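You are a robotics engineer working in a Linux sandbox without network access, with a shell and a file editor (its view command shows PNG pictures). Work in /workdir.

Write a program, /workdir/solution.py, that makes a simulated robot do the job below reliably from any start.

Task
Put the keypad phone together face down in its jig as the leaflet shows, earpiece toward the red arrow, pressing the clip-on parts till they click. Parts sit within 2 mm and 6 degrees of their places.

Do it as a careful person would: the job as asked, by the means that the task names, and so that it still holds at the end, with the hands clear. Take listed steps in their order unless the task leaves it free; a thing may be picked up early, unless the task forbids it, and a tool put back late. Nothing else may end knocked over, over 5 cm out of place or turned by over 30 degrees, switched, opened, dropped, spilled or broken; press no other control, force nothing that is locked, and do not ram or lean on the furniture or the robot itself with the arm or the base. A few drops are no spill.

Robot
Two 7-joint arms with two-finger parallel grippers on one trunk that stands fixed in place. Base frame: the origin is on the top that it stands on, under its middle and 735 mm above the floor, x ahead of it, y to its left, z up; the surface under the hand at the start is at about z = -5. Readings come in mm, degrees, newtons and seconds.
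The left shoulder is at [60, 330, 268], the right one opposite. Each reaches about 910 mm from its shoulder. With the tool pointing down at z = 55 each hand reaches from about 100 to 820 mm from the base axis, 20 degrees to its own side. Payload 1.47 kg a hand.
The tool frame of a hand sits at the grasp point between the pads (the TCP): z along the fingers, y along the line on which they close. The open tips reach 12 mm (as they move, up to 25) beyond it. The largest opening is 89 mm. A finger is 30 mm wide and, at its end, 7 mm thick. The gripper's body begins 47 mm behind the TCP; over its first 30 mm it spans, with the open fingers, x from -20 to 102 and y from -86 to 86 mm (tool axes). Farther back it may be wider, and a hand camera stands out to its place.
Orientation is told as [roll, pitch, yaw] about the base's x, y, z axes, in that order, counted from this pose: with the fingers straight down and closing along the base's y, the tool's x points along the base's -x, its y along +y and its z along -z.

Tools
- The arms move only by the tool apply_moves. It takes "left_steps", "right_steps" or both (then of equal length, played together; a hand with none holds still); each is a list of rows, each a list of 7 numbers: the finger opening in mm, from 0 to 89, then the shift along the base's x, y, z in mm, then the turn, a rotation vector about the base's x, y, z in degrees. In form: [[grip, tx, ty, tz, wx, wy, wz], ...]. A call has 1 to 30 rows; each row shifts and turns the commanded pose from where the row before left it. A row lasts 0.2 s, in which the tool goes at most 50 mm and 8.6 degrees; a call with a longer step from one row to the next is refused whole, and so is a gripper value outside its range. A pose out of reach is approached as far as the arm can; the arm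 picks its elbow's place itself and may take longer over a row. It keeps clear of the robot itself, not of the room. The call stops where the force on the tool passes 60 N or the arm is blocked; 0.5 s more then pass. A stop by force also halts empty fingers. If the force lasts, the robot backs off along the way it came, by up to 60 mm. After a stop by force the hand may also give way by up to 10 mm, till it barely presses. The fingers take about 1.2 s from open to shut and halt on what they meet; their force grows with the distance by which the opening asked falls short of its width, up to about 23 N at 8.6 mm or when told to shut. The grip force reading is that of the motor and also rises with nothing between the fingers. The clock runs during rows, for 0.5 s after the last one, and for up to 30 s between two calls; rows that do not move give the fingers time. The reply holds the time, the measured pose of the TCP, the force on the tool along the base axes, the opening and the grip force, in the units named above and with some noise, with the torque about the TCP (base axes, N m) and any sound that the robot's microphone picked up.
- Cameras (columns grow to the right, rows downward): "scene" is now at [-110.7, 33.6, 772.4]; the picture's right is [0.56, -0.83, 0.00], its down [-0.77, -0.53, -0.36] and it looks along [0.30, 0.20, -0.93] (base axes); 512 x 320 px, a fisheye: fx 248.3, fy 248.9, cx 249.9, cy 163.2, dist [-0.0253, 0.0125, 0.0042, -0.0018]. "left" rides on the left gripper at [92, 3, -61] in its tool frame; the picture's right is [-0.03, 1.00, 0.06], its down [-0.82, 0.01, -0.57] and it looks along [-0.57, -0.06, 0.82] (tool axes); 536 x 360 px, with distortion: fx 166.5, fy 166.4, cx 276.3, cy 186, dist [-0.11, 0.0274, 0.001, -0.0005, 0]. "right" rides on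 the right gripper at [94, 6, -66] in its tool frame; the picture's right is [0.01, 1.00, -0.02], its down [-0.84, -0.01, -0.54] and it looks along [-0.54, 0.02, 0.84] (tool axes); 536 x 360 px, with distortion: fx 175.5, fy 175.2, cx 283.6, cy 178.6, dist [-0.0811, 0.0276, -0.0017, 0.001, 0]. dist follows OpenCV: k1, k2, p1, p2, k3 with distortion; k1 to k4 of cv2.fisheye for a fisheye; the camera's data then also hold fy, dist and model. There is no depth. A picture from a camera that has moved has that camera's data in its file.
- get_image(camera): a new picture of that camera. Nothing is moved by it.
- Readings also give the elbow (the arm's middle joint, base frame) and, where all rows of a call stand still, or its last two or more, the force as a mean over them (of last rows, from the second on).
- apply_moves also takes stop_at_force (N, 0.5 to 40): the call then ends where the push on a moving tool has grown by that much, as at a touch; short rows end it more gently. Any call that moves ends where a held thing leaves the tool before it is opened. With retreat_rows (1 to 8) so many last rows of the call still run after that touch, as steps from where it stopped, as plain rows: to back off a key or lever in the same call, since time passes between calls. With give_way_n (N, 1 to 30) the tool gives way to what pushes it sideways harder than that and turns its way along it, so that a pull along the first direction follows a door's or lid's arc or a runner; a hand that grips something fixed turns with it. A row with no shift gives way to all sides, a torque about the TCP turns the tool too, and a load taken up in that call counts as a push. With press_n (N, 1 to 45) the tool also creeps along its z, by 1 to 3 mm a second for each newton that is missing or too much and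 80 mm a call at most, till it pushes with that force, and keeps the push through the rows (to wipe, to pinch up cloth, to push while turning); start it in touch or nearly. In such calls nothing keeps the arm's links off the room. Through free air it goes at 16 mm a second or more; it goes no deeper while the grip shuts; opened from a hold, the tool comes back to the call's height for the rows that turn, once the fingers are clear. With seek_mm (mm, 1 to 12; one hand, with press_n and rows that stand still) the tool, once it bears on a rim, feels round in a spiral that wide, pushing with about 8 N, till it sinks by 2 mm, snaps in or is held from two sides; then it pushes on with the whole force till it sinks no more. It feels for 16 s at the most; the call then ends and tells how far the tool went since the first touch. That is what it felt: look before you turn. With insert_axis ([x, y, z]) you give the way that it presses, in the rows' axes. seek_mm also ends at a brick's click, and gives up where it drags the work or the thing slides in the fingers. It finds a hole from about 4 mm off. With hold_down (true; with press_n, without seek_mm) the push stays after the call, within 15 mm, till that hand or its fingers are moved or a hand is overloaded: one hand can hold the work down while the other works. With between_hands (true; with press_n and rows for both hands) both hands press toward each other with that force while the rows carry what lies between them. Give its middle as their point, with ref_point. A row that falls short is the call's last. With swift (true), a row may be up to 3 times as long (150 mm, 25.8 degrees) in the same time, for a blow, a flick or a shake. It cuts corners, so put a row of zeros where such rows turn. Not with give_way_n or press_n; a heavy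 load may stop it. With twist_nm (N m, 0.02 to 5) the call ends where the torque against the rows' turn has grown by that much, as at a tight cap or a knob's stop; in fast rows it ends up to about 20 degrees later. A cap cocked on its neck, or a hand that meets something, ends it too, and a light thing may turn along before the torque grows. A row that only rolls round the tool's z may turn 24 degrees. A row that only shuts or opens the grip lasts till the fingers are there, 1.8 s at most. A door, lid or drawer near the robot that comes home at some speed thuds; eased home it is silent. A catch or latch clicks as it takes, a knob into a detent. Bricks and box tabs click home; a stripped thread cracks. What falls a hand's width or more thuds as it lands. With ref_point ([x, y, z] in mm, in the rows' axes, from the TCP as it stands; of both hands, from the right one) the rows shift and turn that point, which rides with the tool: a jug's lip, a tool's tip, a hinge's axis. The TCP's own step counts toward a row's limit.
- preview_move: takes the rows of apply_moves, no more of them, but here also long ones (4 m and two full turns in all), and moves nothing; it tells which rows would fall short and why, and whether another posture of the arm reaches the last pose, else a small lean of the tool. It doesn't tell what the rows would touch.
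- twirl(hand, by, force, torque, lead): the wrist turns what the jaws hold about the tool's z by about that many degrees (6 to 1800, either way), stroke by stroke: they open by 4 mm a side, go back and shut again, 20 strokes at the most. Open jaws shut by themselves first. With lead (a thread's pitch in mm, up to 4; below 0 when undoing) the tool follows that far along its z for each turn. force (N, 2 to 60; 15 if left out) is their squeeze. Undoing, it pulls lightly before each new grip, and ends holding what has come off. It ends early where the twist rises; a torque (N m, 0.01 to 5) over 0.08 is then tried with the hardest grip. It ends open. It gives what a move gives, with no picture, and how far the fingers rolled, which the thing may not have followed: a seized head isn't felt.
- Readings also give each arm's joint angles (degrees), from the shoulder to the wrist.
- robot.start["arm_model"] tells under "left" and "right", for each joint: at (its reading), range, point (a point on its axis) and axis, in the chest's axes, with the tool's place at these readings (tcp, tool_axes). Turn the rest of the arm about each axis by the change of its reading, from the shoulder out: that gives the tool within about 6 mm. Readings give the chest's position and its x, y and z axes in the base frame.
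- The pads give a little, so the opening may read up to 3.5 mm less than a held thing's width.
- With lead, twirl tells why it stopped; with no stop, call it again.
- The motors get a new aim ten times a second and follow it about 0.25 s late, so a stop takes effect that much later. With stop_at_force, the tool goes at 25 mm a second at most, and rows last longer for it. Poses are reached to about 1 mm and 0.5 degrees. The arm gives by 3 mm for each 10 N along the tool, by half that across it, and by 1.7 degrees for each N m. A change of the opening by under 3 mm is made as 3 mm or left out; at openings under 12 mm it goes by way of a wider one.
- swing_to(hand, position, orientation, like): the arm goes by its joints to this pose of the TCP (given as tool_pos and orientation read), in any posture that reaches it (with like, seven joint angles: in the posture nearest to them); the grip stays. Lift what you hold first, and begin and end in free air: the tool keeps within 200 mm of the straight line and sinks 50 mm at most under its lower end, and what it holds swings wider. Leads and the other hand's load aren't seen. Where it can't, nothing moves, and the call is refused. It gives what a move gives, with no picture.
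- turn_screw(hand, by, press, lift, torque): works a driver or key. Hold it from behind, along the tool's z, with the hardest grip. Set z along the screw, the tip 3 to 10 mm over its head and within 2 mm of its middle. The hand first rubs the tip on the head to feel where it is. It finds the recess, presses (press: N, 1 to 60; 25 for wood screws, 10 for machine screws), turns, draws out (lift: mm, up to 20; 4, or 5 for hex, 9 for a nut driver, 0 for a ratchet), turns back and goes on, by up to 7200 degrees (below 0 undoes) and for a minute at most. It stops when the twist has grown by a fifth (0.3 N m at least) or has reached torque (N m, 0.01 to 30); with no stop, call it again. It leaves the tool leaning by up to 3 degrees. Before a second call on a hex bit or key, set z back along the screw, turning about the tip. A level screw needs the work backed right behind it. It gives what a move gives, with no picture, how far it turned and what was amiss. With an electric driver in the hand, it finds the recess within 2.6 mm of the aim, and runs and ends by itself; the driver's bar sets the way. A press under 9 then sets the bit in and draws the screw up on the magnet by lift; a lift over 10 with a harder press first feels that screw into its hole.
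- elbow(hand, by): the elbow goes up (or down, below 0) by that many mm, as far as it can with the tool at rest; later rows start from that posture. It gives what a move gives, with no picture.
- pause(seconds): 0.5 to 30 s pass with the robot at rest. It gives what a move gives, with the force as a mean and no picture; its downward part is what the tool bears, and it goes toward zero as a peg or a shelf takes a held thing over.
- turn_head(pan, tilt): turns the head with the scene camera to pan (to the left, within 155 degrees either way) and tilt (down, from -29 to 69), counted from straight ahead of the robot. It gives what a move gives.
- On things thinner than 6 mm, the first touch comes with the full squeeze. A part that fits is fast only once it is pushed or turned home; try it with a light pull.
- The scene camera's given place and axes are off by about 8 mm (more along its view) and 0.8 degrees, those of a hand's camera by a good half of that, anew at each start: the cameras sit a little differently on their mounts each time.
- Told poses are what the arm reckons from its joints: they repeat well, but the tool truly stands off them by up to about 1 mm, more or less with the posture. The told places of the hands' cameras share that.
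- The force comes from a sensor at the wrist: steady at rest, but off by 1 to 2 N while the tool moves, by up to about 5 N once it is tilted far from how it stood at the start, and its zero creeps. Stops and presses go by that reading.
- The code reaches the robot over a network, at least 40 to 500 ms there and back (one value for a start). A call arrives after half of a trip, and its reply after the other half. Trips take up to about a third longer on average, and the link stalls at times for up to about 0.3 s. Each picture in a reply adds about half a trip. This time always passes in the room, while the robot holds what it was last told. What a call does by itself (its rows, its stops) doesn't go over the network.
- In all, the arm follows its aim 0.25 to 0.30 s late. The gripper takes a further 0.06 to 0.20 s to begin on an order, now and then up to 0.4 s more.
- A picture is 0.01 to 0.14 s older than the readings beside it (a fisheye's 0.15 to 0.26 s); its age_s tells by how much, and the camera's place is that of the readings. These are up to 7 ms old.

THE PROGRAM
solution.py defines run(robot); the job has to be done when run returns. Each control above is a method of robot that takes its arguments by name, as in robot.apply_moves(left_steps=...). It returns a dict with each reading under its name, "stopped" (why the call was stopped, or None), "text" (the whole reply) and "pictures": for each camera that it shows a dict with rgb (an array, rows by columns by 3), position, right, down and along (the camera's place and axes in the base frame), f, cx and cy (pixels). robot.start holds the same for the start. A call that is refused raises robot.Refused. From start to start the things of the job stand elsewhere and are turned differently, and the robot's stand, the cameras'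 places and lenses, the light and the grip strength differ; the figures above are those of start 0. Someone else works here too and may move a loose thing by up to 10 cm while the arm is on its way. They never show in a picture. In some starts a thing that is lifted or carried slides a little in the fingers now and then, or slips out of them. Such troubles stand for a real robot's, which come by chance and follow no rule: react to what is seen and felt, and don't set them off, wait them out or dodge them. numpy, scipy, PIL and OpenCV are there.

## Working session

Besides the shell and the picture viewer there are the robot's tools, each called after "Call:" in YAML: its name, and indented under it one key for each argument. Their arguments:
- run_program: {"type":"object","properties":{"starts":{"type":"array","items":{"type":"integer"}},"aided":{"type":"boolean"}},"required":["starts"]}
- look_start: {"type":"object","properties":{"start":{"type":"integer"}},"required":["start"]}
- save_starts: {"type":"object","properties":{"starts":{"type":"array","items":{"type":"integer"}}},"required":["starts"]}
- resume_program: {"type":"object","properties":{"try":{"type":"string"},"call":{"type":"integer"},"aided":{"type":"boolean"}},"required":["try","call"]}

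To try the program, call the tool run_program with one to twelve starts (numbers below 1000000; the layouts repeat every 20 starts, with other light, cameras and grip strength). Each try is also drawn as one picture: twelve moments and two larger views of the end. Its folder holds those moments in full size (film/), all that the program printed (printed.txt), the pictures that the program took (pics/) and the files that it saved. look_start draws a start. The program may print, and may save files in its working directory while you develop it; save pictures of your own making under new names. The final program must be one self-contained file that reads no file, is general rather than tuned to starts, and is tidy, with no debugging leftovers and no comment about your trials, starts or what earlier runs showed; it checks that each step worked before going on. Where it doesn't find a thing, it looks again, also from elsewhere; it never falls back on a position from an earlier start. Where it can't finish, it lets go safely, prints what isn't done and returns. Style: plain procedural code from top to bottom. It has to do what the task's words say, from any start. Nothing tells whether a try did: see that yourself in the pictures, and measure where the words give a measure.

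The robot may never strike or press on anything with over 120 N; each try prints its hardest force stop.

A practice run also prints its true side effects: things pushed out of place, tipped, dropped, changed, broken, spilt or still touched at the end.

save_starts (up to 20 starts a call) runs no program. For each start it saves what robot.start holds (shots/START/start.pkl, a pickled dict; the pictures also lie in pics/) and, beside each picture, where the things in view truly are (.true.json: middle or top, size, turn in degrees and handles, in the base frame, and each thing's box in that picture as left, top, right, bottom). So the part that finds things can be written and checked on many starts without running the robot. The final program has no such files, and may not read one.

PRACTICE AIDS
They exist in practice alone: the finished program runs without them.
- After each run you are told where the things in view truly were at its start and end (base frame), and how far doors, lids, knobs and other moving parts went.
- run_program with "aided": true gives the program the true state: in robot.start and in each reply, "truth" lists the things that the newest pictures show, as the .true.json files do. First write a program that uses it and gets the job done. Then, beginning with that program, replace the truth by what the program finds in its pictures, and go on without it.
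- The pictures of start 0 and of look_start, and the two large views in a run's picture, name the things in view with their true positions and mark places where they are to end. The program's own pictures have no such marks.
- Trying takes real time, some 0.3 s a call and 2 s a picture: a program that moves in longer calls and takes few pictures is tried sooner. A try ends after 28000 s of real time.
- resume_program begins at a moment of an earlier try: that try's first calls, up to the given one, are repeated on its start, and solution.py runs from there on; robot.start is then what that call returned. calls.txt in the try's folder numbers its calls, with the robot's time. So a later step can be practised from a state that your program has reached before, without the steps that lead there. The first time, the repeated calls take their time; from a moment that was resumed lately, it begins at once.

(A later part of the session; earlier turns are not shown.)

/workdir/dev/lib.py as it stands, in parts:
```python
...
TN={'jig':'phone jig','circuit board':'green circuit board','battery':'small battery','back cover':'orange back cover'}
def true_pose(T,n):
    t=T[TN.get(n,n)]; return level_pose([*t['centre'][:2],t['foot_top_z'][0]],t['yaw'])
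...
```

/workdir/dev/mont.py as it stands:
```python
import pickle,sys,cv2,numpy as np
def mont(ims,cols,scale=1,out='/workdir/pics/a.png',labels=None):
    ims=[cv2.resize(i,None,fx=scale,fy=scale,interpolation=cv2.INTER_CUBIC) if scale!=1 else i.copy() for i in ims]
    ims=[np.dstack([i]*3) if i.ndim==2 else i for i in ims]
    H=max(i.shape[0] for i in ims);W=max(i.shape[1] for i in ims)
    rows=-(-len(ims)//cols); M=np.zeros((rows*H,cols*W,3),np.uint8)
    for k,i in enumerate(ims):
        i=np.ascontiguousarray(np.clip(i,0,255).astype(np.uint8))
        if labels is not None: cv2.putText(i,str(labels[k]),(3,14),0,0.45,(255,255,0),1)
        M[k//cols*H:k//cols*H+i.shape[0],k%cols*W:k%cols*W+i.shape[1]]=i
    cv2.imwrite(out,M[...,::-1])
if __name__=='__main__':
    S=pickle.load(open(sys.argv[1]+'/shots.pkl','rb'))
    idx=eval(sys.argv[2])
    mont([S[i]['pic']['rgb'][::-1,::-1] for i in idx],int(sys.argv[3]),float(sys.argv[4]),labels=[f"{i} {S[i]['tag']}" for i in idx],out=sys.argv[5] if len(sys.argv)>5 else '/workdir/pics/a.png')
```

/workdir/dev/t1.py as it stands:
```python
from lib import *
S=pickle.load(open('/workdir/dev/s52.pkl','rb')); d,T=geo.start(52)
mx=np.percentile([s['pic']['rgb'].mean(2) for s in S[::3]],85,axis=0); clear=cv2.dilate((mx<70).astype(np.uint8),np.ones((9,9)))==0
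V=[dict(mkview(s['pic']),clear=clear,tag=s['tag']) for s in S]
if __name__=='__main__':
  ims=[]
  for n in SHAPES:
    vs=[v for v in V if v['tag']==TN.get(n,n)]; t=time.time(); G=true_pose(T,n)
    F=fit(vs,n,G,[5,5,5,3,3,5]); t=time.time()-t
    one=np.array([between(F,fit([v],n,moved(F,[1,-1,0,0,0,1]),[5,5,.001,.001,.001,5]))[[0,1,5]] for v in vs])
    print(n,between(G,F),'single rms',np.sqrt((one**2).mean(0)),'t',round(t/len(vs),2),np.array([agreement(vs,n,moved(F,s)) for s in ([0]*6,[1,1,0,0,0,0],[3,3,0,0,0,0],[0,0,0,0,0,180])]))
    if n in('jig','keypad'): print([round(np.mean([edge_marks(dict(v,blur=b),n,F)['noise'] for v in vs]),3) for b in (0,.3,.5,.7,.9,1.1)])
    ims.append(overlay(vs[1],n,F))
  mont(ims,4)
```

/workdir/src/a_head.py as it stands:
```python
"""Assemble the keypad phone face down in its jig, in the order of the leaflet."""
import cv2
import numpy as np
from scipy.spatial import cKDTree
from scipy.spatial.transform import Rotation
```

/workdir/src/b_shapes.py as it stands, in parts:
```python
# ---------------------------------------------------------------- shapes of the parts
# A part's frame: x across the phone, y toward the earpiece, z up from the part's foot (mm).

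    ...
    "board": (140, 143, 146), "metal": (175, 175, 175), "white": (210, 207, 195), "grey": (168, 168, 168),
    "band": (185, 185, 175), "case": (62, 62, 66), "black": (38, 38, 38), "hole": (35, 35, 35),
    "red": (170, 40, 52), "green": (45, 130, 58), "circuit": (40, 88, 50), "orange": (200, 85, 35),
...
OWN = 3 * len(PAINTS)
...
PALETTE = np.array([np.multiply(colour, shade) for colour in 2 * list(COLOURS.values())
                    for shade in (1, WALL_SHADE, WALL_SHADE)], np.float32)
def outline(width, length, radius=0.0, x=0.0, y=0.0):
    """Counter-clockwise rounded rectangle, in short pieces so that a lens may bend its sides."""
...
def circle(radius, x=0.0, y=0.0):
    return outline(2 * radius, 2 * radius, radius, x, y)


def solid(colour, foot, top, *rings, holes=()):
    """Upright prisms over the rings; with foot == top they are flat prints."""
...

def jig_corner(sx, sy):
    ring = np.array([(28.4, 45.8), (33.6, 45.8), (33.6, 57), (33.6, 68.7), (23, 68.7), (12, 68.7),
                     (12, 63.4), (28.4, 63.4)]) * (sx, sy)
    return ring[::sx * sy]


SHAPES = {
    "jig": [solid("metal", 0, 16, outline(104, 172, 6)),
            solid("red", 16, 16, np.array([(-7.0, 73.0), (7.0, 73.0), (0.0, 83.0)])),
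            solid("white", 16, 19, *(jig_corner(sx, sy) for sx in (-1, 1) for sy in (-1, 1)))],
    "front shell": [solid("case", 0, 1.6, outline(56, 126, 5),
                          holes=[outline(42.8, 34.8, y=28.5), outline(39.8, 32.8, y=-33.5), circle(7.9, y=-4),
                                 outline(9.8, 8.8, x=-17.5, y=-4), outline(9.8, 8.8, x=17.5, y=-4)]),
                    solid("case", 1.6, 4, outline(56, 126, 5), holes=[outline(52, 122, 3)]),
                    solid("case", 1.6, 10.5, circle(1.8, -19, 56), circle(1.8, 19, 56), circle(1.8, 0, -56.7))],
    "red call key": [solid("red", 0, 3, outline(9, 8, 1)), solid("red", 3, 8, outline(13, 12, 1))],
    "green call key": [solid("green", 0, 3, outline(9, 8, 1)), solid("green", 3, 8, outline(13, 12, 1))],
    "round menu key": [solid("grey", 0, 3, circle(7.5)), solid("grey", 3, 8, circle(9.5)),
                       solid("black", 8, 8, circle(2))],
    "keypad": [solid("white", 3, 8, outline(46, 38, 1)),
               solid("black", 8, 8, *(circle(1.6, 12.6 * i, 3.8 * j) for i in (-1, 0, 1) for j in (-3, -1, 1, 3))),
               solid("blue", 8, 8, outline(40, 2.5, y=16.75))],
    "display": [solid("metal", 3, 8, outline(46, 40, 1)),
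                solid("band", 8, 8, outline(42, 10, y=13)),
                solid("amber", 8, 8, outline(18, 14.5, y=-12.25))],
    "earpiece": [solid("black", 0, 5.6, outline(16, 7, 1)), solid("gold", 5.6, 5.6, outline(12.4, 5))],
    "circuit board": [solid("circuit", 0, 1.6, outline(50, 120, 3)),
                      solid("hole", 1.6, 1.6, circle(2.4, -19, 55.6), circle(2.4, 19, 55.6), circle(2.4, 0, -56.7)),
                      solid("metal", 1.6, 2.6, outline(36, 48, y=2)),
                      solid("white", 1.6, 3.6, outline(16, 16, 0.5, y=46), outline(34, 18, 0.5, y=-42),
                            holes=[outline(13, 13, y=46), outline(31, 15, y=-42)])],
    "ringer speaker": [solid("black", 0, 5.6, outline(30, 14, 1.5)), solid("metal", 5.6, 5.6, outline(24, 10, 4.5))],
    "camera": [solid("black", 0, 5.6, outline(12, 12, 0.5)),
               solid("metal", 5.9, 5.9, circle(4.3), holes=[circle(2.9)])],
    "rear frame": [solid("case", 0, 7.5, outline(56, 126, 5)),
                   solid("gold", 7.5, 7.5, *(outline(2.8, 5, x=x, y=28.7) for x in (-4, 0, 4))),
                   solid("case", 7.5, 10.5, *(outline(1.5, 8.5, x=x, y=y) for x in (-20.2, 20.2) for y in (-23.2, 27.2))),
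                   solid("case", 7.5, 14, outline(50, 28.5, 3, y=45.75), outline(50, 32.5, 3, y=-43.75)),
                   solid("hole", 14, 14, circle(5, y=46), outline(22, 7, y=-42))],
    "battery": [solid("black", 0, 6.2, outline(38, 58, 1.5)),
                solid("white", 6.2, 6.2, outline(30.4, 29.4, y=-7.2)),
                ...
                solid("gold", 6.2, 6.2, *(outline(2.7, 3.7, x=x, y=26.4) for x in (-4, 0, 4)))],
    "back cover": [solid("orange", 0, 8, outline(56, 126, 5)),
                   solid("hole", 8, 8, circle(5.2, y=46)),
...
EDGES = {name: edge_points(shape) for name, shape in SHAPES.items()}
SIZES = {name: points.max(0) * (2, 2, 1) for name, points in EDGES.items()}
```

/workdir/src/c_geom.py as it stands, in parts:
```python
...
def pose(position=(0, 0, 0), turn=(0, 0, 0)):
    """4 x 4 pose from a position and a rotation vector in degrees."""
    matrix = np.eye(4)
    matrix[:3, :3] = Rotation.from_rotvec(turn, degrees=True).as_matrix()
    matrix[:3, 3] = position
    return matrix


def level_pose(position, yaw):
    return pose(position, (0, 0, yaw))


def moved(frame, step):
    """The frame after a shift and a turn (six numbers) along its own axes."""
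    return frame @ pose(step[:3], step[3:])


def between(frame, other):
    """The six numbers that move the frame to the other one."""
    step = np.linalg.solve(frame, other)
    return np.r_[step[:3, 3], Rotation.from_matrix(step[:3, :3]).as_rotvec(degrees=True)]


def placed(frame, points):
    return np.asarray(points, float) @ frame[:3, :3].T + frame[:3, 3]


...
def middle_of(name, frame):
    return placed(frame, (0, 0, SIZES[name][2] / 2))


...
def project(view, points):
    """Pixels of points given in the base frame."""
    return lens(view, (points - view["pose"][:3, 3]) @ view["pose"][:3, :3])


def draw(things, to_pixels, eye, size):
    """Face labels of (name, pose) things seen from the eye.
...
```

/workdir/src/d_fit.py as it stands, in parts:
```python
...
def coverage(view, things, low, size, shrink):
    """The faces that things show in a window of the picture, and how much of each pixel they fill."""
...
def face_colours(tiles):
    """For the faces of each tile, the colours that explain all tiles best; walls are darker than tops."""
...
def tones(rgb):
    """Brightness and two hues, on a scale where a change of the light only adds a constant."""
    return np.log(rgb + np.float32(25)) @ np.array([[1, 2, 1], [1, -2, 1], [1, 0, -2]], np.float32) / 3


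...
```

View /workdir/pics/a.png

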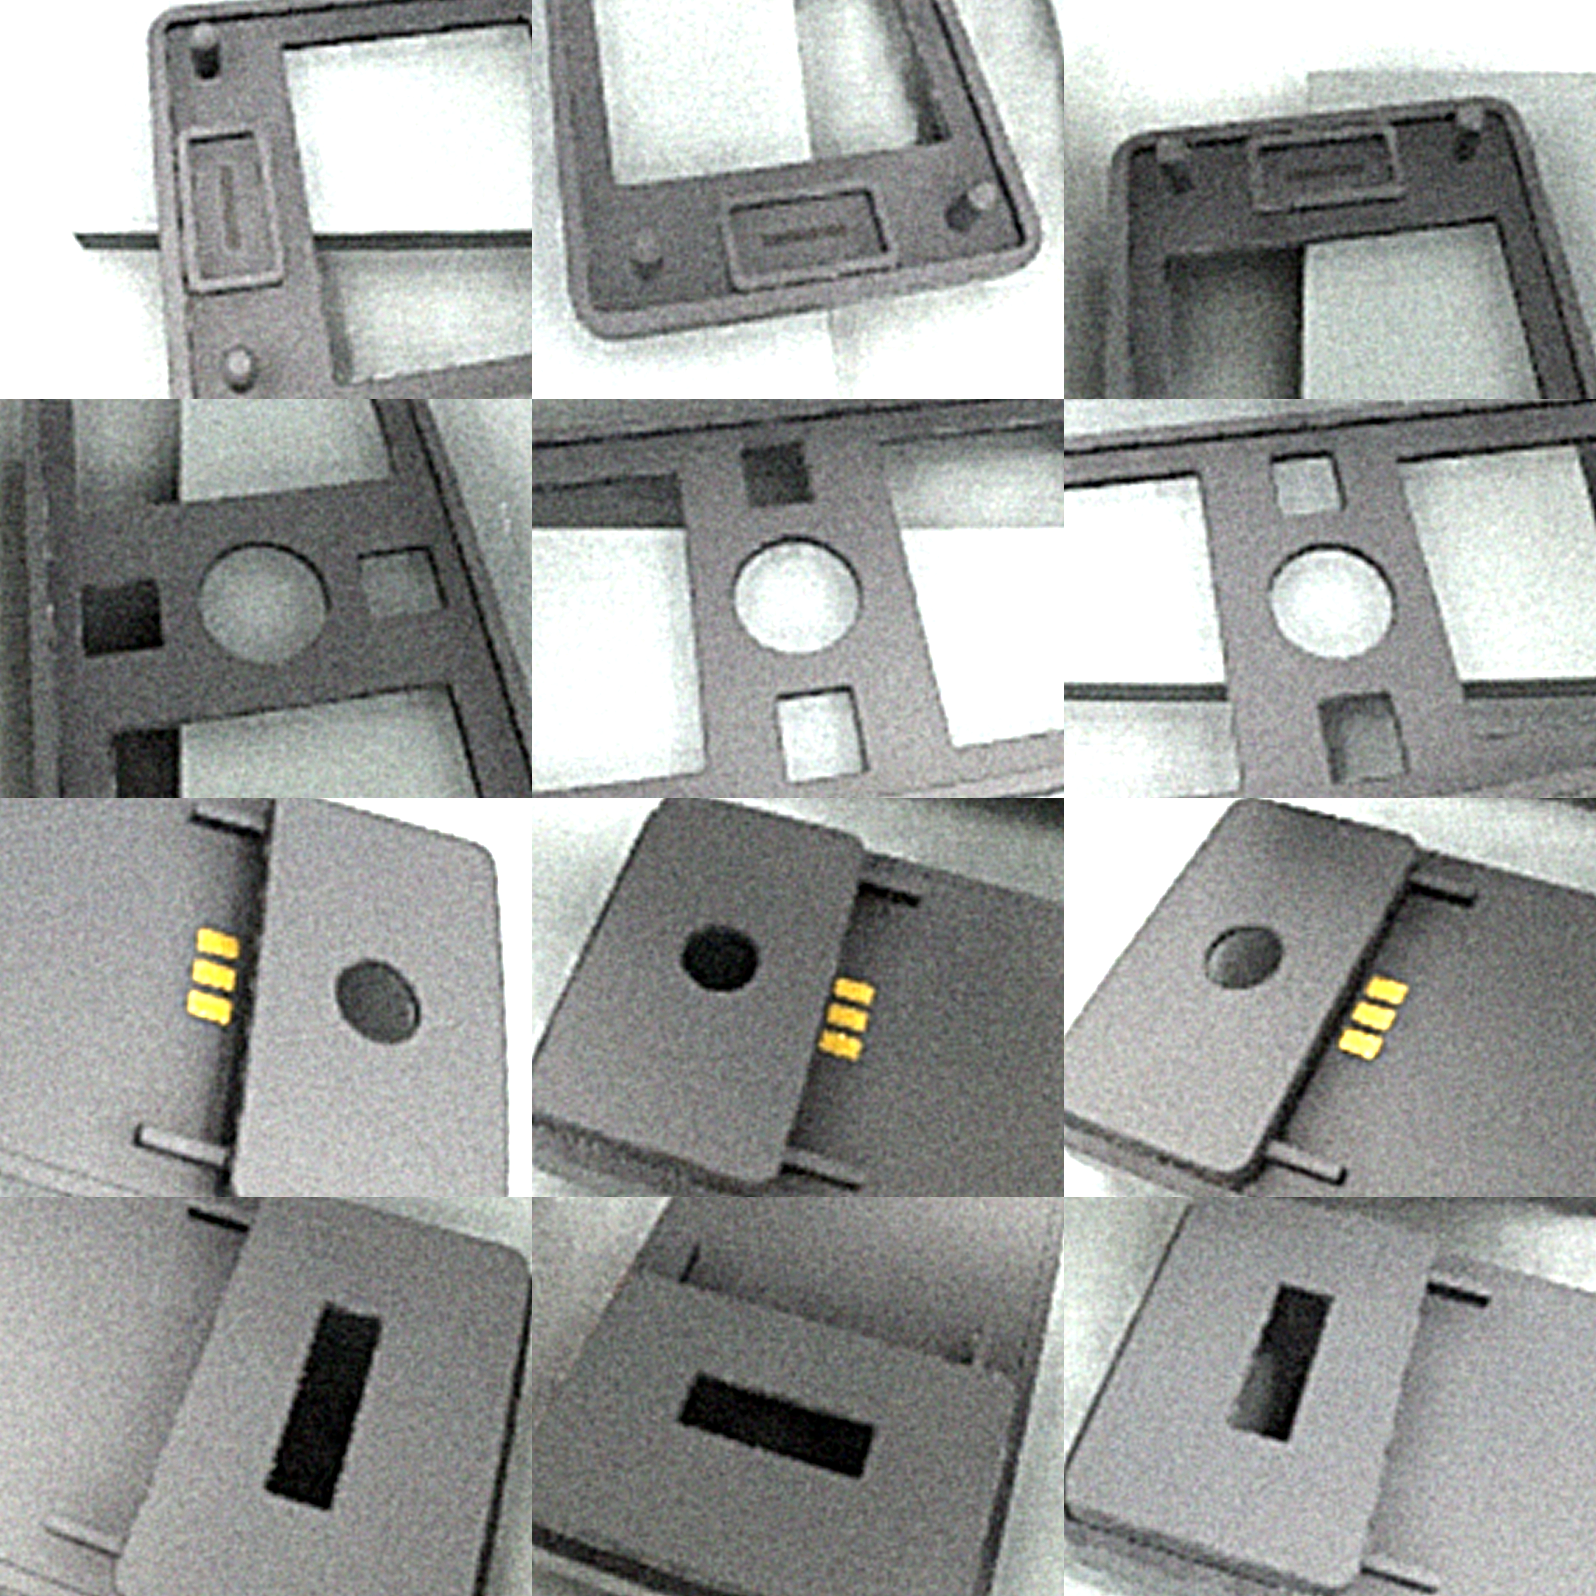

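```bash
cd /workdir && sed -i 's/"case": (62, 62, 66),/"case": (62, 62, 66), "ridge": (68, 68, 72),/' src/b_shapes.py && cat > dev/dims.py <<'EOF'
import lib
from lib import *
from types import SimpleNamespace as NS
def jc(p,sx,sy):
    ring=np.array([(p.ix,p.ly),(p.ix+p.t,p.ly),(p.ix+p.t,57),(p.ix+p.t,p.iy+p.t),(23,p.iy+p.t),(p.lx,p.iy+p.t),(p.lx,p.iy),(p.ix,p.iy)])*(sx,sy); return ring[::sx*sy]
M={
'jig':(dict(w=104,l=172,r=6,ix=28.4,iy=63.4,t=5.2,lx=12,ly=45.8,h=19,aw=7,a0=73,a1=83,az=16.2),lambda p:[solid("metal",0,16,outline(p.w,p.l,p.r)),solid("red",max(p.az,16),max(p.az,16),np.array([(-p.aw,p.a0),(p.aw,p.a0),(0.0,p.a1)])),solid("white",16,p.h,*(jc(p,sx,sy) for sx in(-1,1) for sy in(-1,1)))]),
'front shell':(dict(w=56,l=126,r=5,f=0,t=1.6,h=4,rw=2,dw=42.8,dl=34.8,dy=28.5,kw=39.8,kl=32.8,ky=-33.5,cr=7.9,cy=-4,hw=9.8,hl=8.8,hx=17.5,pr=1.8,px=19,py=56,qy=-56.7,ph=10.5,ew=17,el=8,ey=55,et=1.4,eh=3.4),
 lambda p:[solid("case",p.f,p.t,outline(p.w,p.l,p.r),holes=[outline(p.dw,p.dl,y=p.dy),outline(p.kw,p.kl,y=p.ky),circle(p.cr,y=p.cy),outline(p.hw,p.hl,x=-p.hx,y=p.cy),outline(p.hw,p.hl,x=p.hx,y=p.cy)]),
 solid("ridge",p.t,p.h,outline(p.w,p.l,p.r),holes=[outline(p.w-2*p.rw,p.l-2*p.rw,p.r-p.rw)]),solid("ridge",p.t,p.eh,outline(p.ew+2*p.et,p.el+2*p.et,y=p.ey),holes=[outline(p.ew,p.el,y=p.ey)]),solid("ridge",p.t,p.ph,circle(p.pr,-p.px,p.py),circle(p.pr,p.px,p.py),circle(p.pr,0,p.qy))]),
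'red call key':(dict(w=13,l=12,r=1,f=3,h=8,s=2.5),lambda p:[solid("red",0,p.f,outline(p.w-2*p.s,p.l-2*p.s,1)),solid("red",p.f,p.h,outline(p.w,p.l,p.r))]),
'green call key':(dict(w=13,l=12,r=1,f=3,h=8,s=2.5),lambda p:[solid("green",0,p.f,outline(p.w-2*p.s,p.l-2*p.s,1)),solid("green",p.f,p.h,outline(p.w,p.l,p.r))]),
'round menu key':(dict(r=9.5,f=3,h=8,d=2,dz=.2),lambda p:[solid("grey",0,p.f,circle(7)),solid("grey",p.f,p.h,circle(p.r)),solid("black",p.h+abs(p.dz),p.h+abs(p.dz),circle(p.d))]),
'keypad':(dict(w=46,l=38,r=1,f=3,h=8,dz=.2,d=1.6,dx=12.6,dy=3.8,y0=0,bw=40,bl=2.5,by=16.75),lambda p:[solid("white",p.f,p.h,outline(p.w,p.l,p.r)),solid("black",p.h+abs(p.dz),p.h+abs(p.dz),*(circle(p.d,p.dx*i,p.y0+p.dy*j) for i in(-1,0,1) for j in(-3,-1,1,3))),solid("blue",p.h+abs(p.dz),p.h+abs(p.dz),outline(p.bw,p.bl,y=p.by))]),
'display':(dict(w=46,l=40,r=1,f=3,h=8,dz=.2,bw=42,bl=10,by=13,aw=18,al=14.5,ay=-12.25),lambda p:[solid("metal",p.f,p.h,outline(p.w,p.l,p.r)),solid("band",p.h+abs(p.dz),p.h+abs(p.dz),outline(p.bw,p.bl,y=p.by)),solid("amber",p.h+abs(p.dz),p.h+abs(p.dz),outline(p.aw,p.al,y=p.ay))]),
'earpiece':(dict(w=16,l=7,r=1,f=0,h=5.4,dz=.2,gw=12.4,gl=5),lambda p:[solid("black",p.f,p.h,outline(p.w,p.l,p.r)),solid("gold",p.h+abs(p.dz),p.h+abs(p.dz),outline(p.gw,p.gl))]),
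'circuit board':(dict(w=50,l=120,r=3,f=0,t=1.6,pr=2.4,px=19,py=55.6,qy=-56.7,sw=36,sl=48,sy=2,sh=2.6,h=3.6,cw=13,cy=46,rw=31,rl=15,ry=-42,st=1.5),lambda p:[solid("circuit",p.f,p.t,outline(p.w,p.l,p.r),holes=[circle(p.pr,-p.px,p.py),circle(p.pr,p.px,p.py),circle(p.pr,0,p.qy)]),solid("metal",p.t,max(p.sh,p.t),outline(p.sw,p.sl,y=p.sy)),
 solid("white",p.t,p.h,outline(p.cw+2*p.st,p.cw+2*p.st,.5,y=p.cy),outline(p.rw+2*p.st,p.rl+2*p.st,.5,y=p.ry),holes=[outline(p.cw,p.cw,y=p.cy),outline(p.rw,p.rl,y=p.ry)])]),
'ringer speaker':(dict(w=30,l=14,r=1.5,f=0,h=5.4,dz=.2,gw=24,gl=10,gr=4.2),lambda p:[solid("black",p.f,p.h,outline(p.w,p.l,p.r)),solid("metal",p.h+abs(p.dz),p.h+abs(p.dz),outline(p.gw,p.gl,min(p.gr,p.gl/2)))]),
'camera':(dict(w=12,r=.8,f=0,h=5.4,dz=.5,ro=4.3,ri=2.9,lz=.2),lambda p:[solid("black",p.f,p.h,outline(p.w,p.w,p.r)),solid("metal",p.h,p.h+abs(p.dz),circle(p.ro)),solid("hole",p.h+abs(p.dz)+abs(p.lz),p.h+abs(p.dz)+abs(p.lz),circle(p.ri))]),
'rear frame':(dict(w=56,l=126,r=5,f=0,d=7.5,h=13.6,hw=50,hl=60,a=31.5,b=-27.5,hr=3,rx=20.2,rt=1.5,rl=8.5,rh=10.5,gy=28.7,gl=5,gw=2.8,gz=.2,cr=5,cy=46,sw=22,sl=7,sy=-42),lambda p:[solid("case",p.f,p.d,outline(p.w,p.l,p.r)),solid("gold",p.d+abs(p.gz),p.d+abs(p.gz),*(outline(p.gw,p.gl,x=x,y=p.gy) for x in(-4,0,4))),
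 solid("ridge",p.d,p.rh,*(outline(p.rt,p.rl,x=x,y=y) for x in(-p.rx,p.rx) for y in(p.b+p.rl/2,p.a-p.rl/2))),solid("ridge",p.d,p.h,outline(p.hw,p.hl-p.a,p.hr,y=(p.hl+p.a)/2),outline(p.hw,p.hl+p.b,p.hr,y=(p.b-p.hl)/2)),solid("hole",p.h,p.h,circle(p.cr,y=p.cy),outline(p.sw,p.sl,y=p.sy))]),
'battery':(dict(w=38,l=58,r=1.5,f=0,h=6,dz=.2,lw=30.4,ll=29.4,ly=-7.2,yw=36.4,yl=5.3,yy=20.8,gw=2.7,gl=3.7,gy=26.4),lambda p:[solid("black",p.f,p.h,outline(p.w,p.l,p.r))]+[solid(c,p.h+abs(p.dz),p.h+abs(p.dz),*r) for c,r in(("white",[outline(p.lw,p.ll,y=p.ly)]),("yellow",[outline(p.yw,p.yl,y=p.yy)]),("gold",[outline(p.gw,p.gl,x=x,y=p.gy) for x in(-4,0,4)]))]),
'back cover':(dict(w=56,l=126,r=5,f=0,h=8,dz=.2,cr=5.2,cy=46,gw=1.4,gl=10,gx=3,gy=-42),lambda p:[solid("orange",p.f,p.h,outline(p.w,p.l,p.r)),solid("hole",p.h,p.h,circle(p.cr,y=p.cy)),solid("black",p.h+abs(p.dz),p.h+abs(p.dz),*(outline(p.gw,p.gl,x=p.gx*i,y=p.gy) for i in range(-3,4)))]),
}
def setshape(n,P): SHAPES[n]=M[n][1](NS(**P))
def prep(v,n,F,around):
    px=project(v,placed(F,EDGES[n])); low=np.maximum(px.min(0).astype(int)-9,0); size=np.minimum(px.max(0).astype(int)+10,[536,360])-low
    faces,sh=coverage(v,[*around,(n,F)],low,size,1); w=np.s_[low[1]:low[1]+size[1],low[0]:low[0]+size[0]]
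    own=sh[faces>=OWN]; mixed=cv2.dilate(1-(own**2).sum(0)-(1-own.sum(0))**2,np.ones((3,3)))*cv2.erode(v['clear'][w].astype(np.uint8),np.ones((9,9)))
    st=5 if size.max()>120 else 3
    r,c=np.nonzero(mixed[4:-4:st,4:-4:st]>.35); dy,dx=np.mgrid[0:9,0:9].reshape(2,-1); y,x=r[:,None]*st+dy,c[:,None]*st+dx
    wt=np.exp(-((dx-4)**2+(dy-4)**2)/32)[None,:,None].astype(np.float32)
    chief=np.argsort(-sh[:,y,x].sum(2),axis=0)[:6].T; rgb=cv2.GaussianBlur(v['rgb'][w].astype(np.float32),(0,0),.6)[y,x]*wt
    t=dict(faces=faces[chief],shares=sh[chief[:,None],y[...,None],x[...,None]]*wt,rgb=rgb)
    return dict(v=v,F=F,around=around,low=low,size=size,y=y,x=x,wt=wt,rgb=rgb,faces=t['faces'],usual=face_colours(t))
def cost(n,Q):
    tot=0
    for q in Q:
        faces,sh=coverage(q['v'],[*q['around'],(n,q['F'])],q['low'],q['size'],1)
        idx=np.clip(np.searchsorted(faces,q['faces']),0,len(faces)-1); A=sh[idx[:,None],q['y'][...,None],q['x'][...,None]]*q['wt']*(faces[idx]==q['faces'])[:,None]
        u=q['usual']; k=(32/(abs(u).max(2,keepdims=True)+24))**2; r=q['rgb']-A@u; At=A.swapaxes(1,2)
        d=np.linalg.solve(At@A+np.eye(u.shape[1],dtype=np.float32)*k,At@r); e=((r-A@d)**2).sum((1,2))+(k*d*d).sum((1,2))
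        tot+=np.log(e/110+4).sum()
    return tot
def refine(n,vs,F,around=(),rounds=(.35,.25,.15)):
    P=dict(M[n][0]); setshape(n,P)
    for h in rounds:
        F=fit(vs,n,F,[5,5,.001,.001,.001,5],around,(1,1,1))
        Q=[prep(v,n,fit([v],n,F,[.03,.03,.001,.001,.001,.03],around,(1,)),around) for v in vs]
        c0=cost(n,Q)
        for k in P:
            c=[]
            for s in(-h,h): setshape(n,{**P,k:P[k]+s}); c.append(cost(n,Q))
            cur=c[0]+c[1]-2*c0; st=np.clip(h*(c[0]-c[1])/(2*cur),-2*h,2*h) if cur>0 else h*np.sign(c[0]-c[1])
            if k=='r': st=max(st,.4-P[k])
            setshape(n,{**P,k:P[k]+st}); c1=cost(n,Q)
            if c1<c0: c0=c1; P[k]+=st
        setshape(n,P)
    one=np.array([between(F,fit([v],n,moved(F,[.5,-.5,0,0,0,.5]),[5,5,.001,.001,.001,5],around,(1,1,1,1,1)))[[0,1,5]] for v in vs])
    print(n,' '.join(f'{k}={v:.2f}' for k,v in P.items()),'| rms',np.sqrt((one**2).mean(0)),'dz',between(F,fit(vs,n,F,[5,5,5,3,3,5],around))[2:5],flush=True)
if __name__=='__main__':
    from t1 import V,T
    for n in list(M)[int(sys.argv[1])::2]:
        vs=[dict(v,blur=1.0) for v in V if v['tag']==TN.get(n,n)]
        refine(n,vs,true_pose(T,n))
EOF
cd dev; time (python3 dims.py 0 > /tmp/d0.txt 2>&1 & python3 dims.py 1 > /tmp/d1.txt 2>&1; wait); cat /tmp/d0.txt /tmp/d1.txt
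```

```text
jig w=102.84 l=171.03 r=5.73 ix=28.79 iy=63.85 t=5.06 lx=12.26 ly=46.33 h=18.92 aw=7.75 a0=73.30 a1=83.29 az=16.27 | rms [0.13 0.15 0.07] dz [-0.03 -0.07 -0.07]
red call key w=12.84 l=11.84 r=0.96 f=2.63 h=7.79 s=2.50 | rms [0.15 0.17 0.54] dz [-0.05  1.39 -0.2 ]
round menu key r=9.42 f=2.56 h=7.86 d=1.94 dz=0.20 | rms [0.1  0.19 1.62] dz [-0.07  1.33  0.53]
display w=45.59 l=39.57 r=0.43 f=2.34 h=7.84 dz=0.20 bw=42.06 bl=10.04 by=13.07 aw=17.84 al=14.30 ay=-12.18 | rms [0.13 0.14 0.1 ] dz [-0.09  0.09  0.11]
circuit board w=49.91 l=120.20 r=2.63 f=0.00 t=1.64 pr=2.48 px=19.09 py=55.91 qy=-56.59 sw=35.95 sl=47.96 sy=2.12 sh=3.24 h=3.54 cw=12.88 cy=45.29 rw=30.96 rl=14.93 ry=-42.05 st=1.44 | rms [0.15 0.24 0.06] dz [0.14 0.05 0.04]
camera w=11.91 r=0.59 f=0.31 h=5.55 dz=0.56 ro=4.22 ri=2.90 lz=0.15 | rms [0.18 0.15 0.36] dz [ 0.04  0.22 -0.21]
battery w=37.86 l=57.77 r=1.25 f=0.27 h=6.02 dz=0.25 lw=30.22 ll=29.34 ly=-7.18 yw=36.27 yl=5.20 yy=20.76 gw=2.61 gl=3.64 gy=26.49 | rms [0.13 0.19 0.05] dz [ 0.22 -0.08  0.26]
front shell w=55.99 l=126.38 r=4.74 f=0.15 t=2.01 h=3.92 rw=2.13 dw=43.10 dl=35.17 dy=28.18 kw=40.03 kl=32.95 ky=-33.56 cr=7.95 cy=-3.96 hw=9.96 hl=8.95 hx=17.55 pr=1.69 px=19.09 py=55.83 qy=-56.72 ph=10.33 ew=17.42 el=8.45 ey=55.11 et=1.20 eh=3.95 | rms [0.19 0.22 0.04] dz [ 0.24  0.04 -0.09]
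green call key w=12.88 l=11.96 r=1.10 f=2.59 h=7.76 s=2.50 | rms [0.05 0.17 0.31] dz [-0.05  0.41 -0.12]
keypad w=45.80 l=37.79 r=0.87 f=2.80 h=7.99 dz=0.21 d=1.57 dx=12.59 dy=3.79 y0=0.01 bw=39.86 bl=2.37 by=16.75 | rms [0.13 0.21 0.05] dz [-0.24 -0.11  0.06]
earpiece w=15.76 l=6.79 r=0.85 f=0.52 h=5.48 dz=0.33 gw=12.22 gl=4.84 | rms [0.09 0.14 0.29] dz [-0.08 -0.03  0.04]
ringer speaker w=29.54 l=13.67 r=0.80 f=0.23 h=5.41 dz=0.26 gw=24.25 gl=9.82 gr=4.15 | rms [0.09 0.11 0.16] dz [-0.   -0.44  0.01]
rear frame w=55.89 l=125.92 r=5.00 f=-0.15 d=7.90 h=13.20 hw=50.80 hl=60.44 a=31.67 b=-27.45 hr=2.86 rx=20.40 rt=1.50 rl=8.88 rh=10.99 gy=28.22 gl=4.50 gw=2.48 gz=0.38 cr=4.76 cy=45.15 sw=21.95 sl=6.82 sy=-42.04 | rms [0.1  0.12 0.06] dz [-0.08  0.09  0.11]
back cover w=56.00 l=126.11 r=5.00 f=0.01 h=8.09 dz=0.20 cr=5.03 cy=45.30 gw=1.16 gl=9.87 gx=3.01 gy=-42.01 | rms [0.09 0.17 0.04] dz [ 0.17 -0.06  0.14]
real	2m15.423s
user	4m8.048s
sys	0m2.589s
```

```bash
cd /workdir && python3 - <<'EOF'
s=open('src/b_shapes.py').read()
a=s.index('def jig_corner'); b=s.index('EDGES = ')
s=s[:a]+'''def jig_corner(sx, sy):
    ring = np.array([(28.6, 46.2), (33.7, 46.2), (33.7, 57), (33.7, 68.7), (23, 68.7), (12.2, 68.7),
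                     (12.2, 63.6), (28.6, 63.6)]) * (sx, sy)
    return ring[::sx * sy]


POSTS = [(-19, 55.7), (19, 55.7), (0, -56.5)]
SHAPES = {
    "jig": [
        solid("metal", 0, 16, outline(102.8, 170.8, 5.7)),
        solid("red", 16.2, 16.2, np.array([(-7.8, 73.1), (7.8, 73.1), (0, 83.1)])),
        solid("white", 16, 19, *(jig_corner(sx, sy) for sx in (-1, 1) for sy in (-1, 1)))],
    "front shell": [
        solid("case", 0, 2, outline(56, 126, 5),
              holes=[outline(43, 35, y=28.1), outline(40, 33, y=-33.5), circle(8, y=-4),
                     outline(10, 9, x=-17.5, y=-4), outline(10, 9, x=17.5, y=-4)]),
        solid("ridge", 2, 4, outline(56, 126, 5), outline(19.8, 10.8, y=55),
              holes=[outline(52, 122, 3), outline(17.2, 8.2, y=55)]),
        solid("ridge", 2, 10.5, *(circle(1.7, *post) for post in POSTS))],
    "red call key": [solid("red", 0, 2.4, outline(9, 8, 1)), solid("red", 2.4, 7.7, outline(13, 12, 1))],
    "green call key": [solid("green", 0, 2.4, outline(9, 8, 1)), solid("green", 2.4, 7.7, outline(13, 12, 1))],
    "round menu key": [
        solid("grey", 0, 2.4, circle(7.5)), solid("grey", 2.4, 7.7, circle(9.5)), solid("black", 7.9, 7.9, circle(2))],
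    "keypad": [
        solid("white", 0, 2.4, outline(39, 32, 1)),
        solid("white", 2.4, 7.7, outline(46, 38, 1)),
        solid("black", 7.9, 7.9, *(circle(1.6, 12.6 * i, 3.8 * j) for i in (-1, 0, 1) for j in (-3, -1, 1, 3))),
        solid("blue", 7.9, 7.9, outline(40, 2.5, y=16.75))],
    "display": [
        solid("black", 0, 2.4, outline(42, 34)),
        solid("metal", 2.4, 7.7, outline(45.8, 39.8, 0.5)),
        solid("band", 7.9, 7.9, outline(42, 10, y=13)),
        solid("amber", 7.9, 7.9, outline(18, 14.4, y=-12.2))],
    "earpiece": [solid("black", 0, 5.3, outline(16, 7, 0.8)), solid("gold", 5.6, 5.6, outline(12.3, 5))],
    "circuit board": [
        solid("circuit", 0, 1.6, outline(50, 120, 3), holes=[circle(2.5, *post) for post in POSTS]),
        solid("metal", 1.6, 3.2, outline(36, 48, y=2.1)),
        solid("white", 1.6, 3.6, outline(15.8, 15.8, y=45.2), outline(33.8, 17.8, y=-42),
              holes=[outline(13, 13, y=45.2), outline(31, 15, y=-42)])],
    "ringer speaker": [
        solid("black", 0, 5.3, outline(29.8, 13.8, 0.8)), solid("metal", 5.6, 5.6, outline(24.3, 10, 4.2))],
    "camera": [
        solid("black", 0, 5.4, outline(12, 12, 0.6)), solid("metal", 5.4, 6, circle(4.3)),
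        solid("hole", 6.1, 6.1, circle(2.9))],
    "rear frame": [
        solid("case", 0, 7.8, outline(56, 126, 5)),
        solid("gold", 8.1, 8.1, *(outline(2.5, 4.5, x=x, y=28.2) for x in (-4, 0, 4))),
        solid("ridge", 7.8, 10.8, *(outline(1.5, 9, x=x, y=y) for x in (-20.3, 20.3) for y in (-22.9, 27.1))),
        solid("ridge", 7.8, 13.2, outline(51, 28.9, 3, y=46.05), outline(51, 33.1, 3, y=-43.95)),
        solid("hole", 13.25, 13.25, circle(4.8, y=45.2), outline(22, 7, y=-42))],
    "battery": [
        solid("black", 0, 6, outline(38, 58, 1.3)),
        solid("white", 6.2, 6.2, outline(30.3, 29.4, y=-7.2)),
        solid("yellow", 6.2, 6.2, outline(36.4, 5.3, y=20.8)),
        solid("gold", 6.2, 6.2, *(outline(2.7, 3.7, x=x, y=26.5) for x in (-4, 0, 4)))],
    "back cover": [
        solid("orange", 0, 8, outline(56, 126, 5)),
        solid("hole", 8.05, 8.05, circle(5, y=45.2)),
        solid("black", 8.2, 8.2, *(outline(1.2, 10, x=3 * i, y=-42) for i in range(-3, 4)))],
}
'''+s[b:]
open('src/b_shapes.py','w').write(s)
EOF
cat > src/e_search.py <<'EOF'


# ---------------------------------------------------------------- searching pictures for a part

def plan_view(view, centre, cells, pitch):
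    """Tones of a level square around the centre as a picture shows it, and where it does show it."""
    fine = 3 if pitch > 1.5 else 2
    steps = ((np.arange(cells * fine) + 0.5) / fine - cells / 2) * pitch
    pixels = project(view, centre + np.dstack([*np.meshgrid(steps, steps), np.zeros((len(steps),) * 2)]))
    layers = np.dstack([view["rgb"], view["clear"]]).astype(np.float32)
    layers = cv2.remap(layers, pixels.astype(np.float32), None, cv2.INTER_LINEAR)
    layers = cv2.resize(layers, (cells, cells), interpolation=cv2.INTER_AREA)
    return tones(layers[..., :3]), layers[..., 3] > 0.99


def template(view, name, frame, centre, cells, pitch):
    """Tones of a part as plan_view would show it, and the patch that is worth comparing."""
    eye = view["pose"][:3, 3]

    def to_cells(points):
        spots = eye + (points - eye) * (centre[2] - eye[2]) / (points[..., 2:] - eye[2])
        return ((spots - centre)[..., :2] / pitch + cells / 2) * 3 - 0.5

    labels = draw([(name, frame)], to_cells, eye, (3 * cells,) * 2)
    blur = np.hypot(view["blur"], 0.5) * np.linalg.norm(centre - eye) / view["f"] / pitch
    rgb = cv2.GaussianBlur(cv2.resize(PALETTE[labels], (cells, cells), interpolation=cv2.INTER_AREA), (0, 0), blur)
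    margin = cv2.getStructuringElement(cv2.MORPH_ELLIPSE, (2 * round(2 + 2 / pitch) + 1,) * 2)
    return tones(rgb), cv2.dilate(labels[1::3, 1::3], margin) > 0


def spectra(values, shown, cells):
    layers = np.dstack([values, (values ** 2).sum(2), np.ones(shown.shape, np.float32)]) * shown[..., None]
    return fft.rfft2(np.moveaxis(layers, 2, 0), (cells, cells))


def match_map(picture, drawn, patch, cells):
    """For each shift of the template, how much of the picture it explains, and whether enough is in view."""
    model = spectra(drawn, patch, cells).conj()
    valid = cells - len(patch) + 1
    sums = fft.irfft2(np.stack([picture[4] * model[4], (picture[:3] * model[:3]).sum(0), picture[3] * model[4],
                                picture[4] * model[3], *(picture[:3] * model[4]), *(picture[4] * model[:3])]),
                      (cells, cells))[:, :valid, :valid]
    area, seen, expected = np.maximum(sums[0], 1), sums[4:7], sums[7:]
    shared = sums[1] - (seen * expected).sum(0) / area
    seen_spread = np.maximum(sums[2] - (seen ** 2).sum(0) / area, 1e-3)
    drawn_spread = np.maximum(sums[3] - (expected ** 2).sum(0) / area, 1e-3)
    ratio = np.sqrt(seen_spread / drawn_spread)
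    score = shared / np.sqrt(seen_spread * drawn_spread) * np.minimum(1, np.minimum(ratio / 0.6, 3 / ratio))
    return score, area > 0.7 * patch.sum()


def search(views, name, spot, radius, floors, turns, count=3):
    """The likeliest (score, pose) pairs of a part near a spot, lying on one of the floors in one of the turns."""
    length = np.linalg.norm(SIZES[name])
    pitch = np.clip(max(length / 55, radius / 70), 0.7, 3)
    small = int(1.25 * length / pitch) + 10
    cells = fft.next_fast_len(small + int(2 * radius / pitch), real=True)
    pictures, found = {}, []
    for turn in turns:
        body = placed(turn, EDGES[name])
        rise = 2 * round(np.ptp(body[:, 2]) * 0.4)
        frame = pose(np.r_[spot[:2], floors[0]] - np.r_[middle_of(name, turn)[:2], body[:, 2].min()]) @ turn
        drawings = [template(view, name, frame, np.r_[spot[:2], floors[0] + rise], small, pitch) for view in views]
        for floor in floors:
            if floor + rise not in pictures:
                pictures[floor + rise] = [spectra(*plan_view(view, np.r_[spot[:2], floor + rise], cells, pitch), cells)
                                          for view in views]
            scores, shown = np.stack([match_map(picture, *drawing, cells)
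                                      for picture, drawing in zip(pictures[floor + rise], drawings)], 1)
            scores = (scores * shown).sum(0) / (0.85 * shown.sum(0) + 0.15 * len(views))
            row, column = np.unravel_index(scores.argmax(), scores.shape)
            shift = (np.array([column, row]) - (cells - small) / 2) * pitch
            found.append((scores.max(), pose((*shift, floor - floors[0])) @ frame))
    return sorted(found, key=lambda pair: -pair[0])[:count]
EOF
sed -i 's/^from scipy.spatial import cKDTree/from scipy import fft\nfrom scipy.spatial import cKDTree/' src/a_head.py
cat > dev/t2.py <<'EOF'
from t1 import *
for v in V: v['blur']=1.0
for n in SHAPES:
    vs=[v for v in V if v['tag']==TN.get(n,n)]; G=true_pose(T,n); L=SIZES[n].max()
    turns=[level_pose((0,0,0),a) for a in (np.arange(0,360,6) if L>100 else np.arange(0,360,10) if L>35 else np.arange(0,180,15))]
    for use in ([vs[3]],vs[1:4:2] if L>100 else vs[:2]):
        t=time.time(); c=search(use,n,G[:3,3]+[12,-9,0],40,[5] if n=='jig' else [13] if len(use)==1 else [5,13,21],turns); t=time.time()-t
        print(n,len(use),np.array([s for s,_ in c]),between(G,c[0][1]),round(t,2))
EOF
cd dev; python3 t2.py
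```

```text
jig 1 [0.62 0.52 0.49] [-1.33 -1.65  0.    0.   -0.    0.  ] 0.22
jig 2 [0.56 0.48 0.44] [-1.33 -1.65  0.    0.   -0.    0.  ] 0.41
front shell 1 [0.62 0.58 0.54] [ 0.88 -2.03  0.    0.    0.    1.  ] 0.2
front shell 2 [0.6  0.54 0.53] [ 0.88 -2.03  0.    0.    0.    1.  ] 0.72
red call key 1 [0.86 0.84 0.84] [   0.51    0.86    0.     -0.     -0.   -174.  ] 0.05
red call key 2 [0.88 0.88 0.87] [  0.51   0.86   0.     0.     0.   171.  ] 0.22
green call key 1 [0.83 0.8  0.8 ] [   0.51    0.86    0.     -0.     -0.   -174.  ] 0.05
green call key 2 [0.86 0.86 0.85] [ -0.18   0.79   0.     0.     0.   171.  ] 0.28
round menu key 1 [0.58 0.58 0.58] [-0.04 -0.61  0.    0.    0.   96.  ] 0.06
round menu key 2 [0.61 0.61 0.61] [ 0.66 -0.53  0.    0.    0.   96.  ] 0.27
keypad 1 [0.72 0.52 0.39] [ 0.25 -0.03  0.    0.   -0.    1.  ] 0.14
keypad 2 [0.75 0.49 0.43] [ 1.34 -0.01  0.    0.   -0.    1.  ] 0.57
display 1 [0.87 0.86 0.85] [   0.65  -23.99    0.     -0.     -0.   -178.  ] 0.14
display 2 [0.74 0.73 0.72] [-0.08  0.88  0.    0.   -0.    2.  ] 0.52
earpiece 1 [0.82 0.82 0.72] [  0.52   0.32   0.     0.     0.   172.  ] 0.04
earpiece 2 [0.78 0.77 0.57] [   0.26    0.97    0.     -0.     -0.   -173.  ] 0.22
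circuit board 1 [0.75 0.75 0.6 ] [ 0.49 -0.    0.    0.    0.   -3.  ] 0.18
circuit board 2 [0.72 0.72 0.58] [ 0.49 -0.    0.    0.    0.    3.  ] 0.69
ringer speaker 1 [0.75 0.64 0.56] [-0.35  0.07  0.    0.    0.    3.  ] 0.07
ringer speaker 2 [0.82 0.61 0.5 ] [-0.35  0.07  0.    0.    0.    3.  ] 0.3
camera 1 [0.74 0.74 0.7 ] [  0.81  -0.26   0.     0.     0.   177.  ] 0.05
camera 2 [0.8  0.8  0.78] [  1.43   0.06   0.     0.     0.   177.  ] 0.23
rear frame 1 [0.73 0.68 0.65] [-1.56  0.01  0.    0.    0.   -2.  ] 0.2
rear frame 2 [0.61 0.57 0.52] [0.77 0.95 0.   0.   0.   4.  ] 0.71
battery 1 [0.8  0.64 0.64] [ 0.62  0.26  0.    0.   -0.    1.  ] 0.14
battery 2 [0.91 0.74 0.67] [ 0.38  1.51  0.    0.   -0.    1.  ] 0.5
back cover 1 [0.68 0.65 0.63] [-1.54  0.29  0.    0.    0.   -2.  ] 0.16
back cover 2 [0.78 0.75 0.72] [-1.54  0.29  0.    0.    0.   -2.  ] 0.66
```

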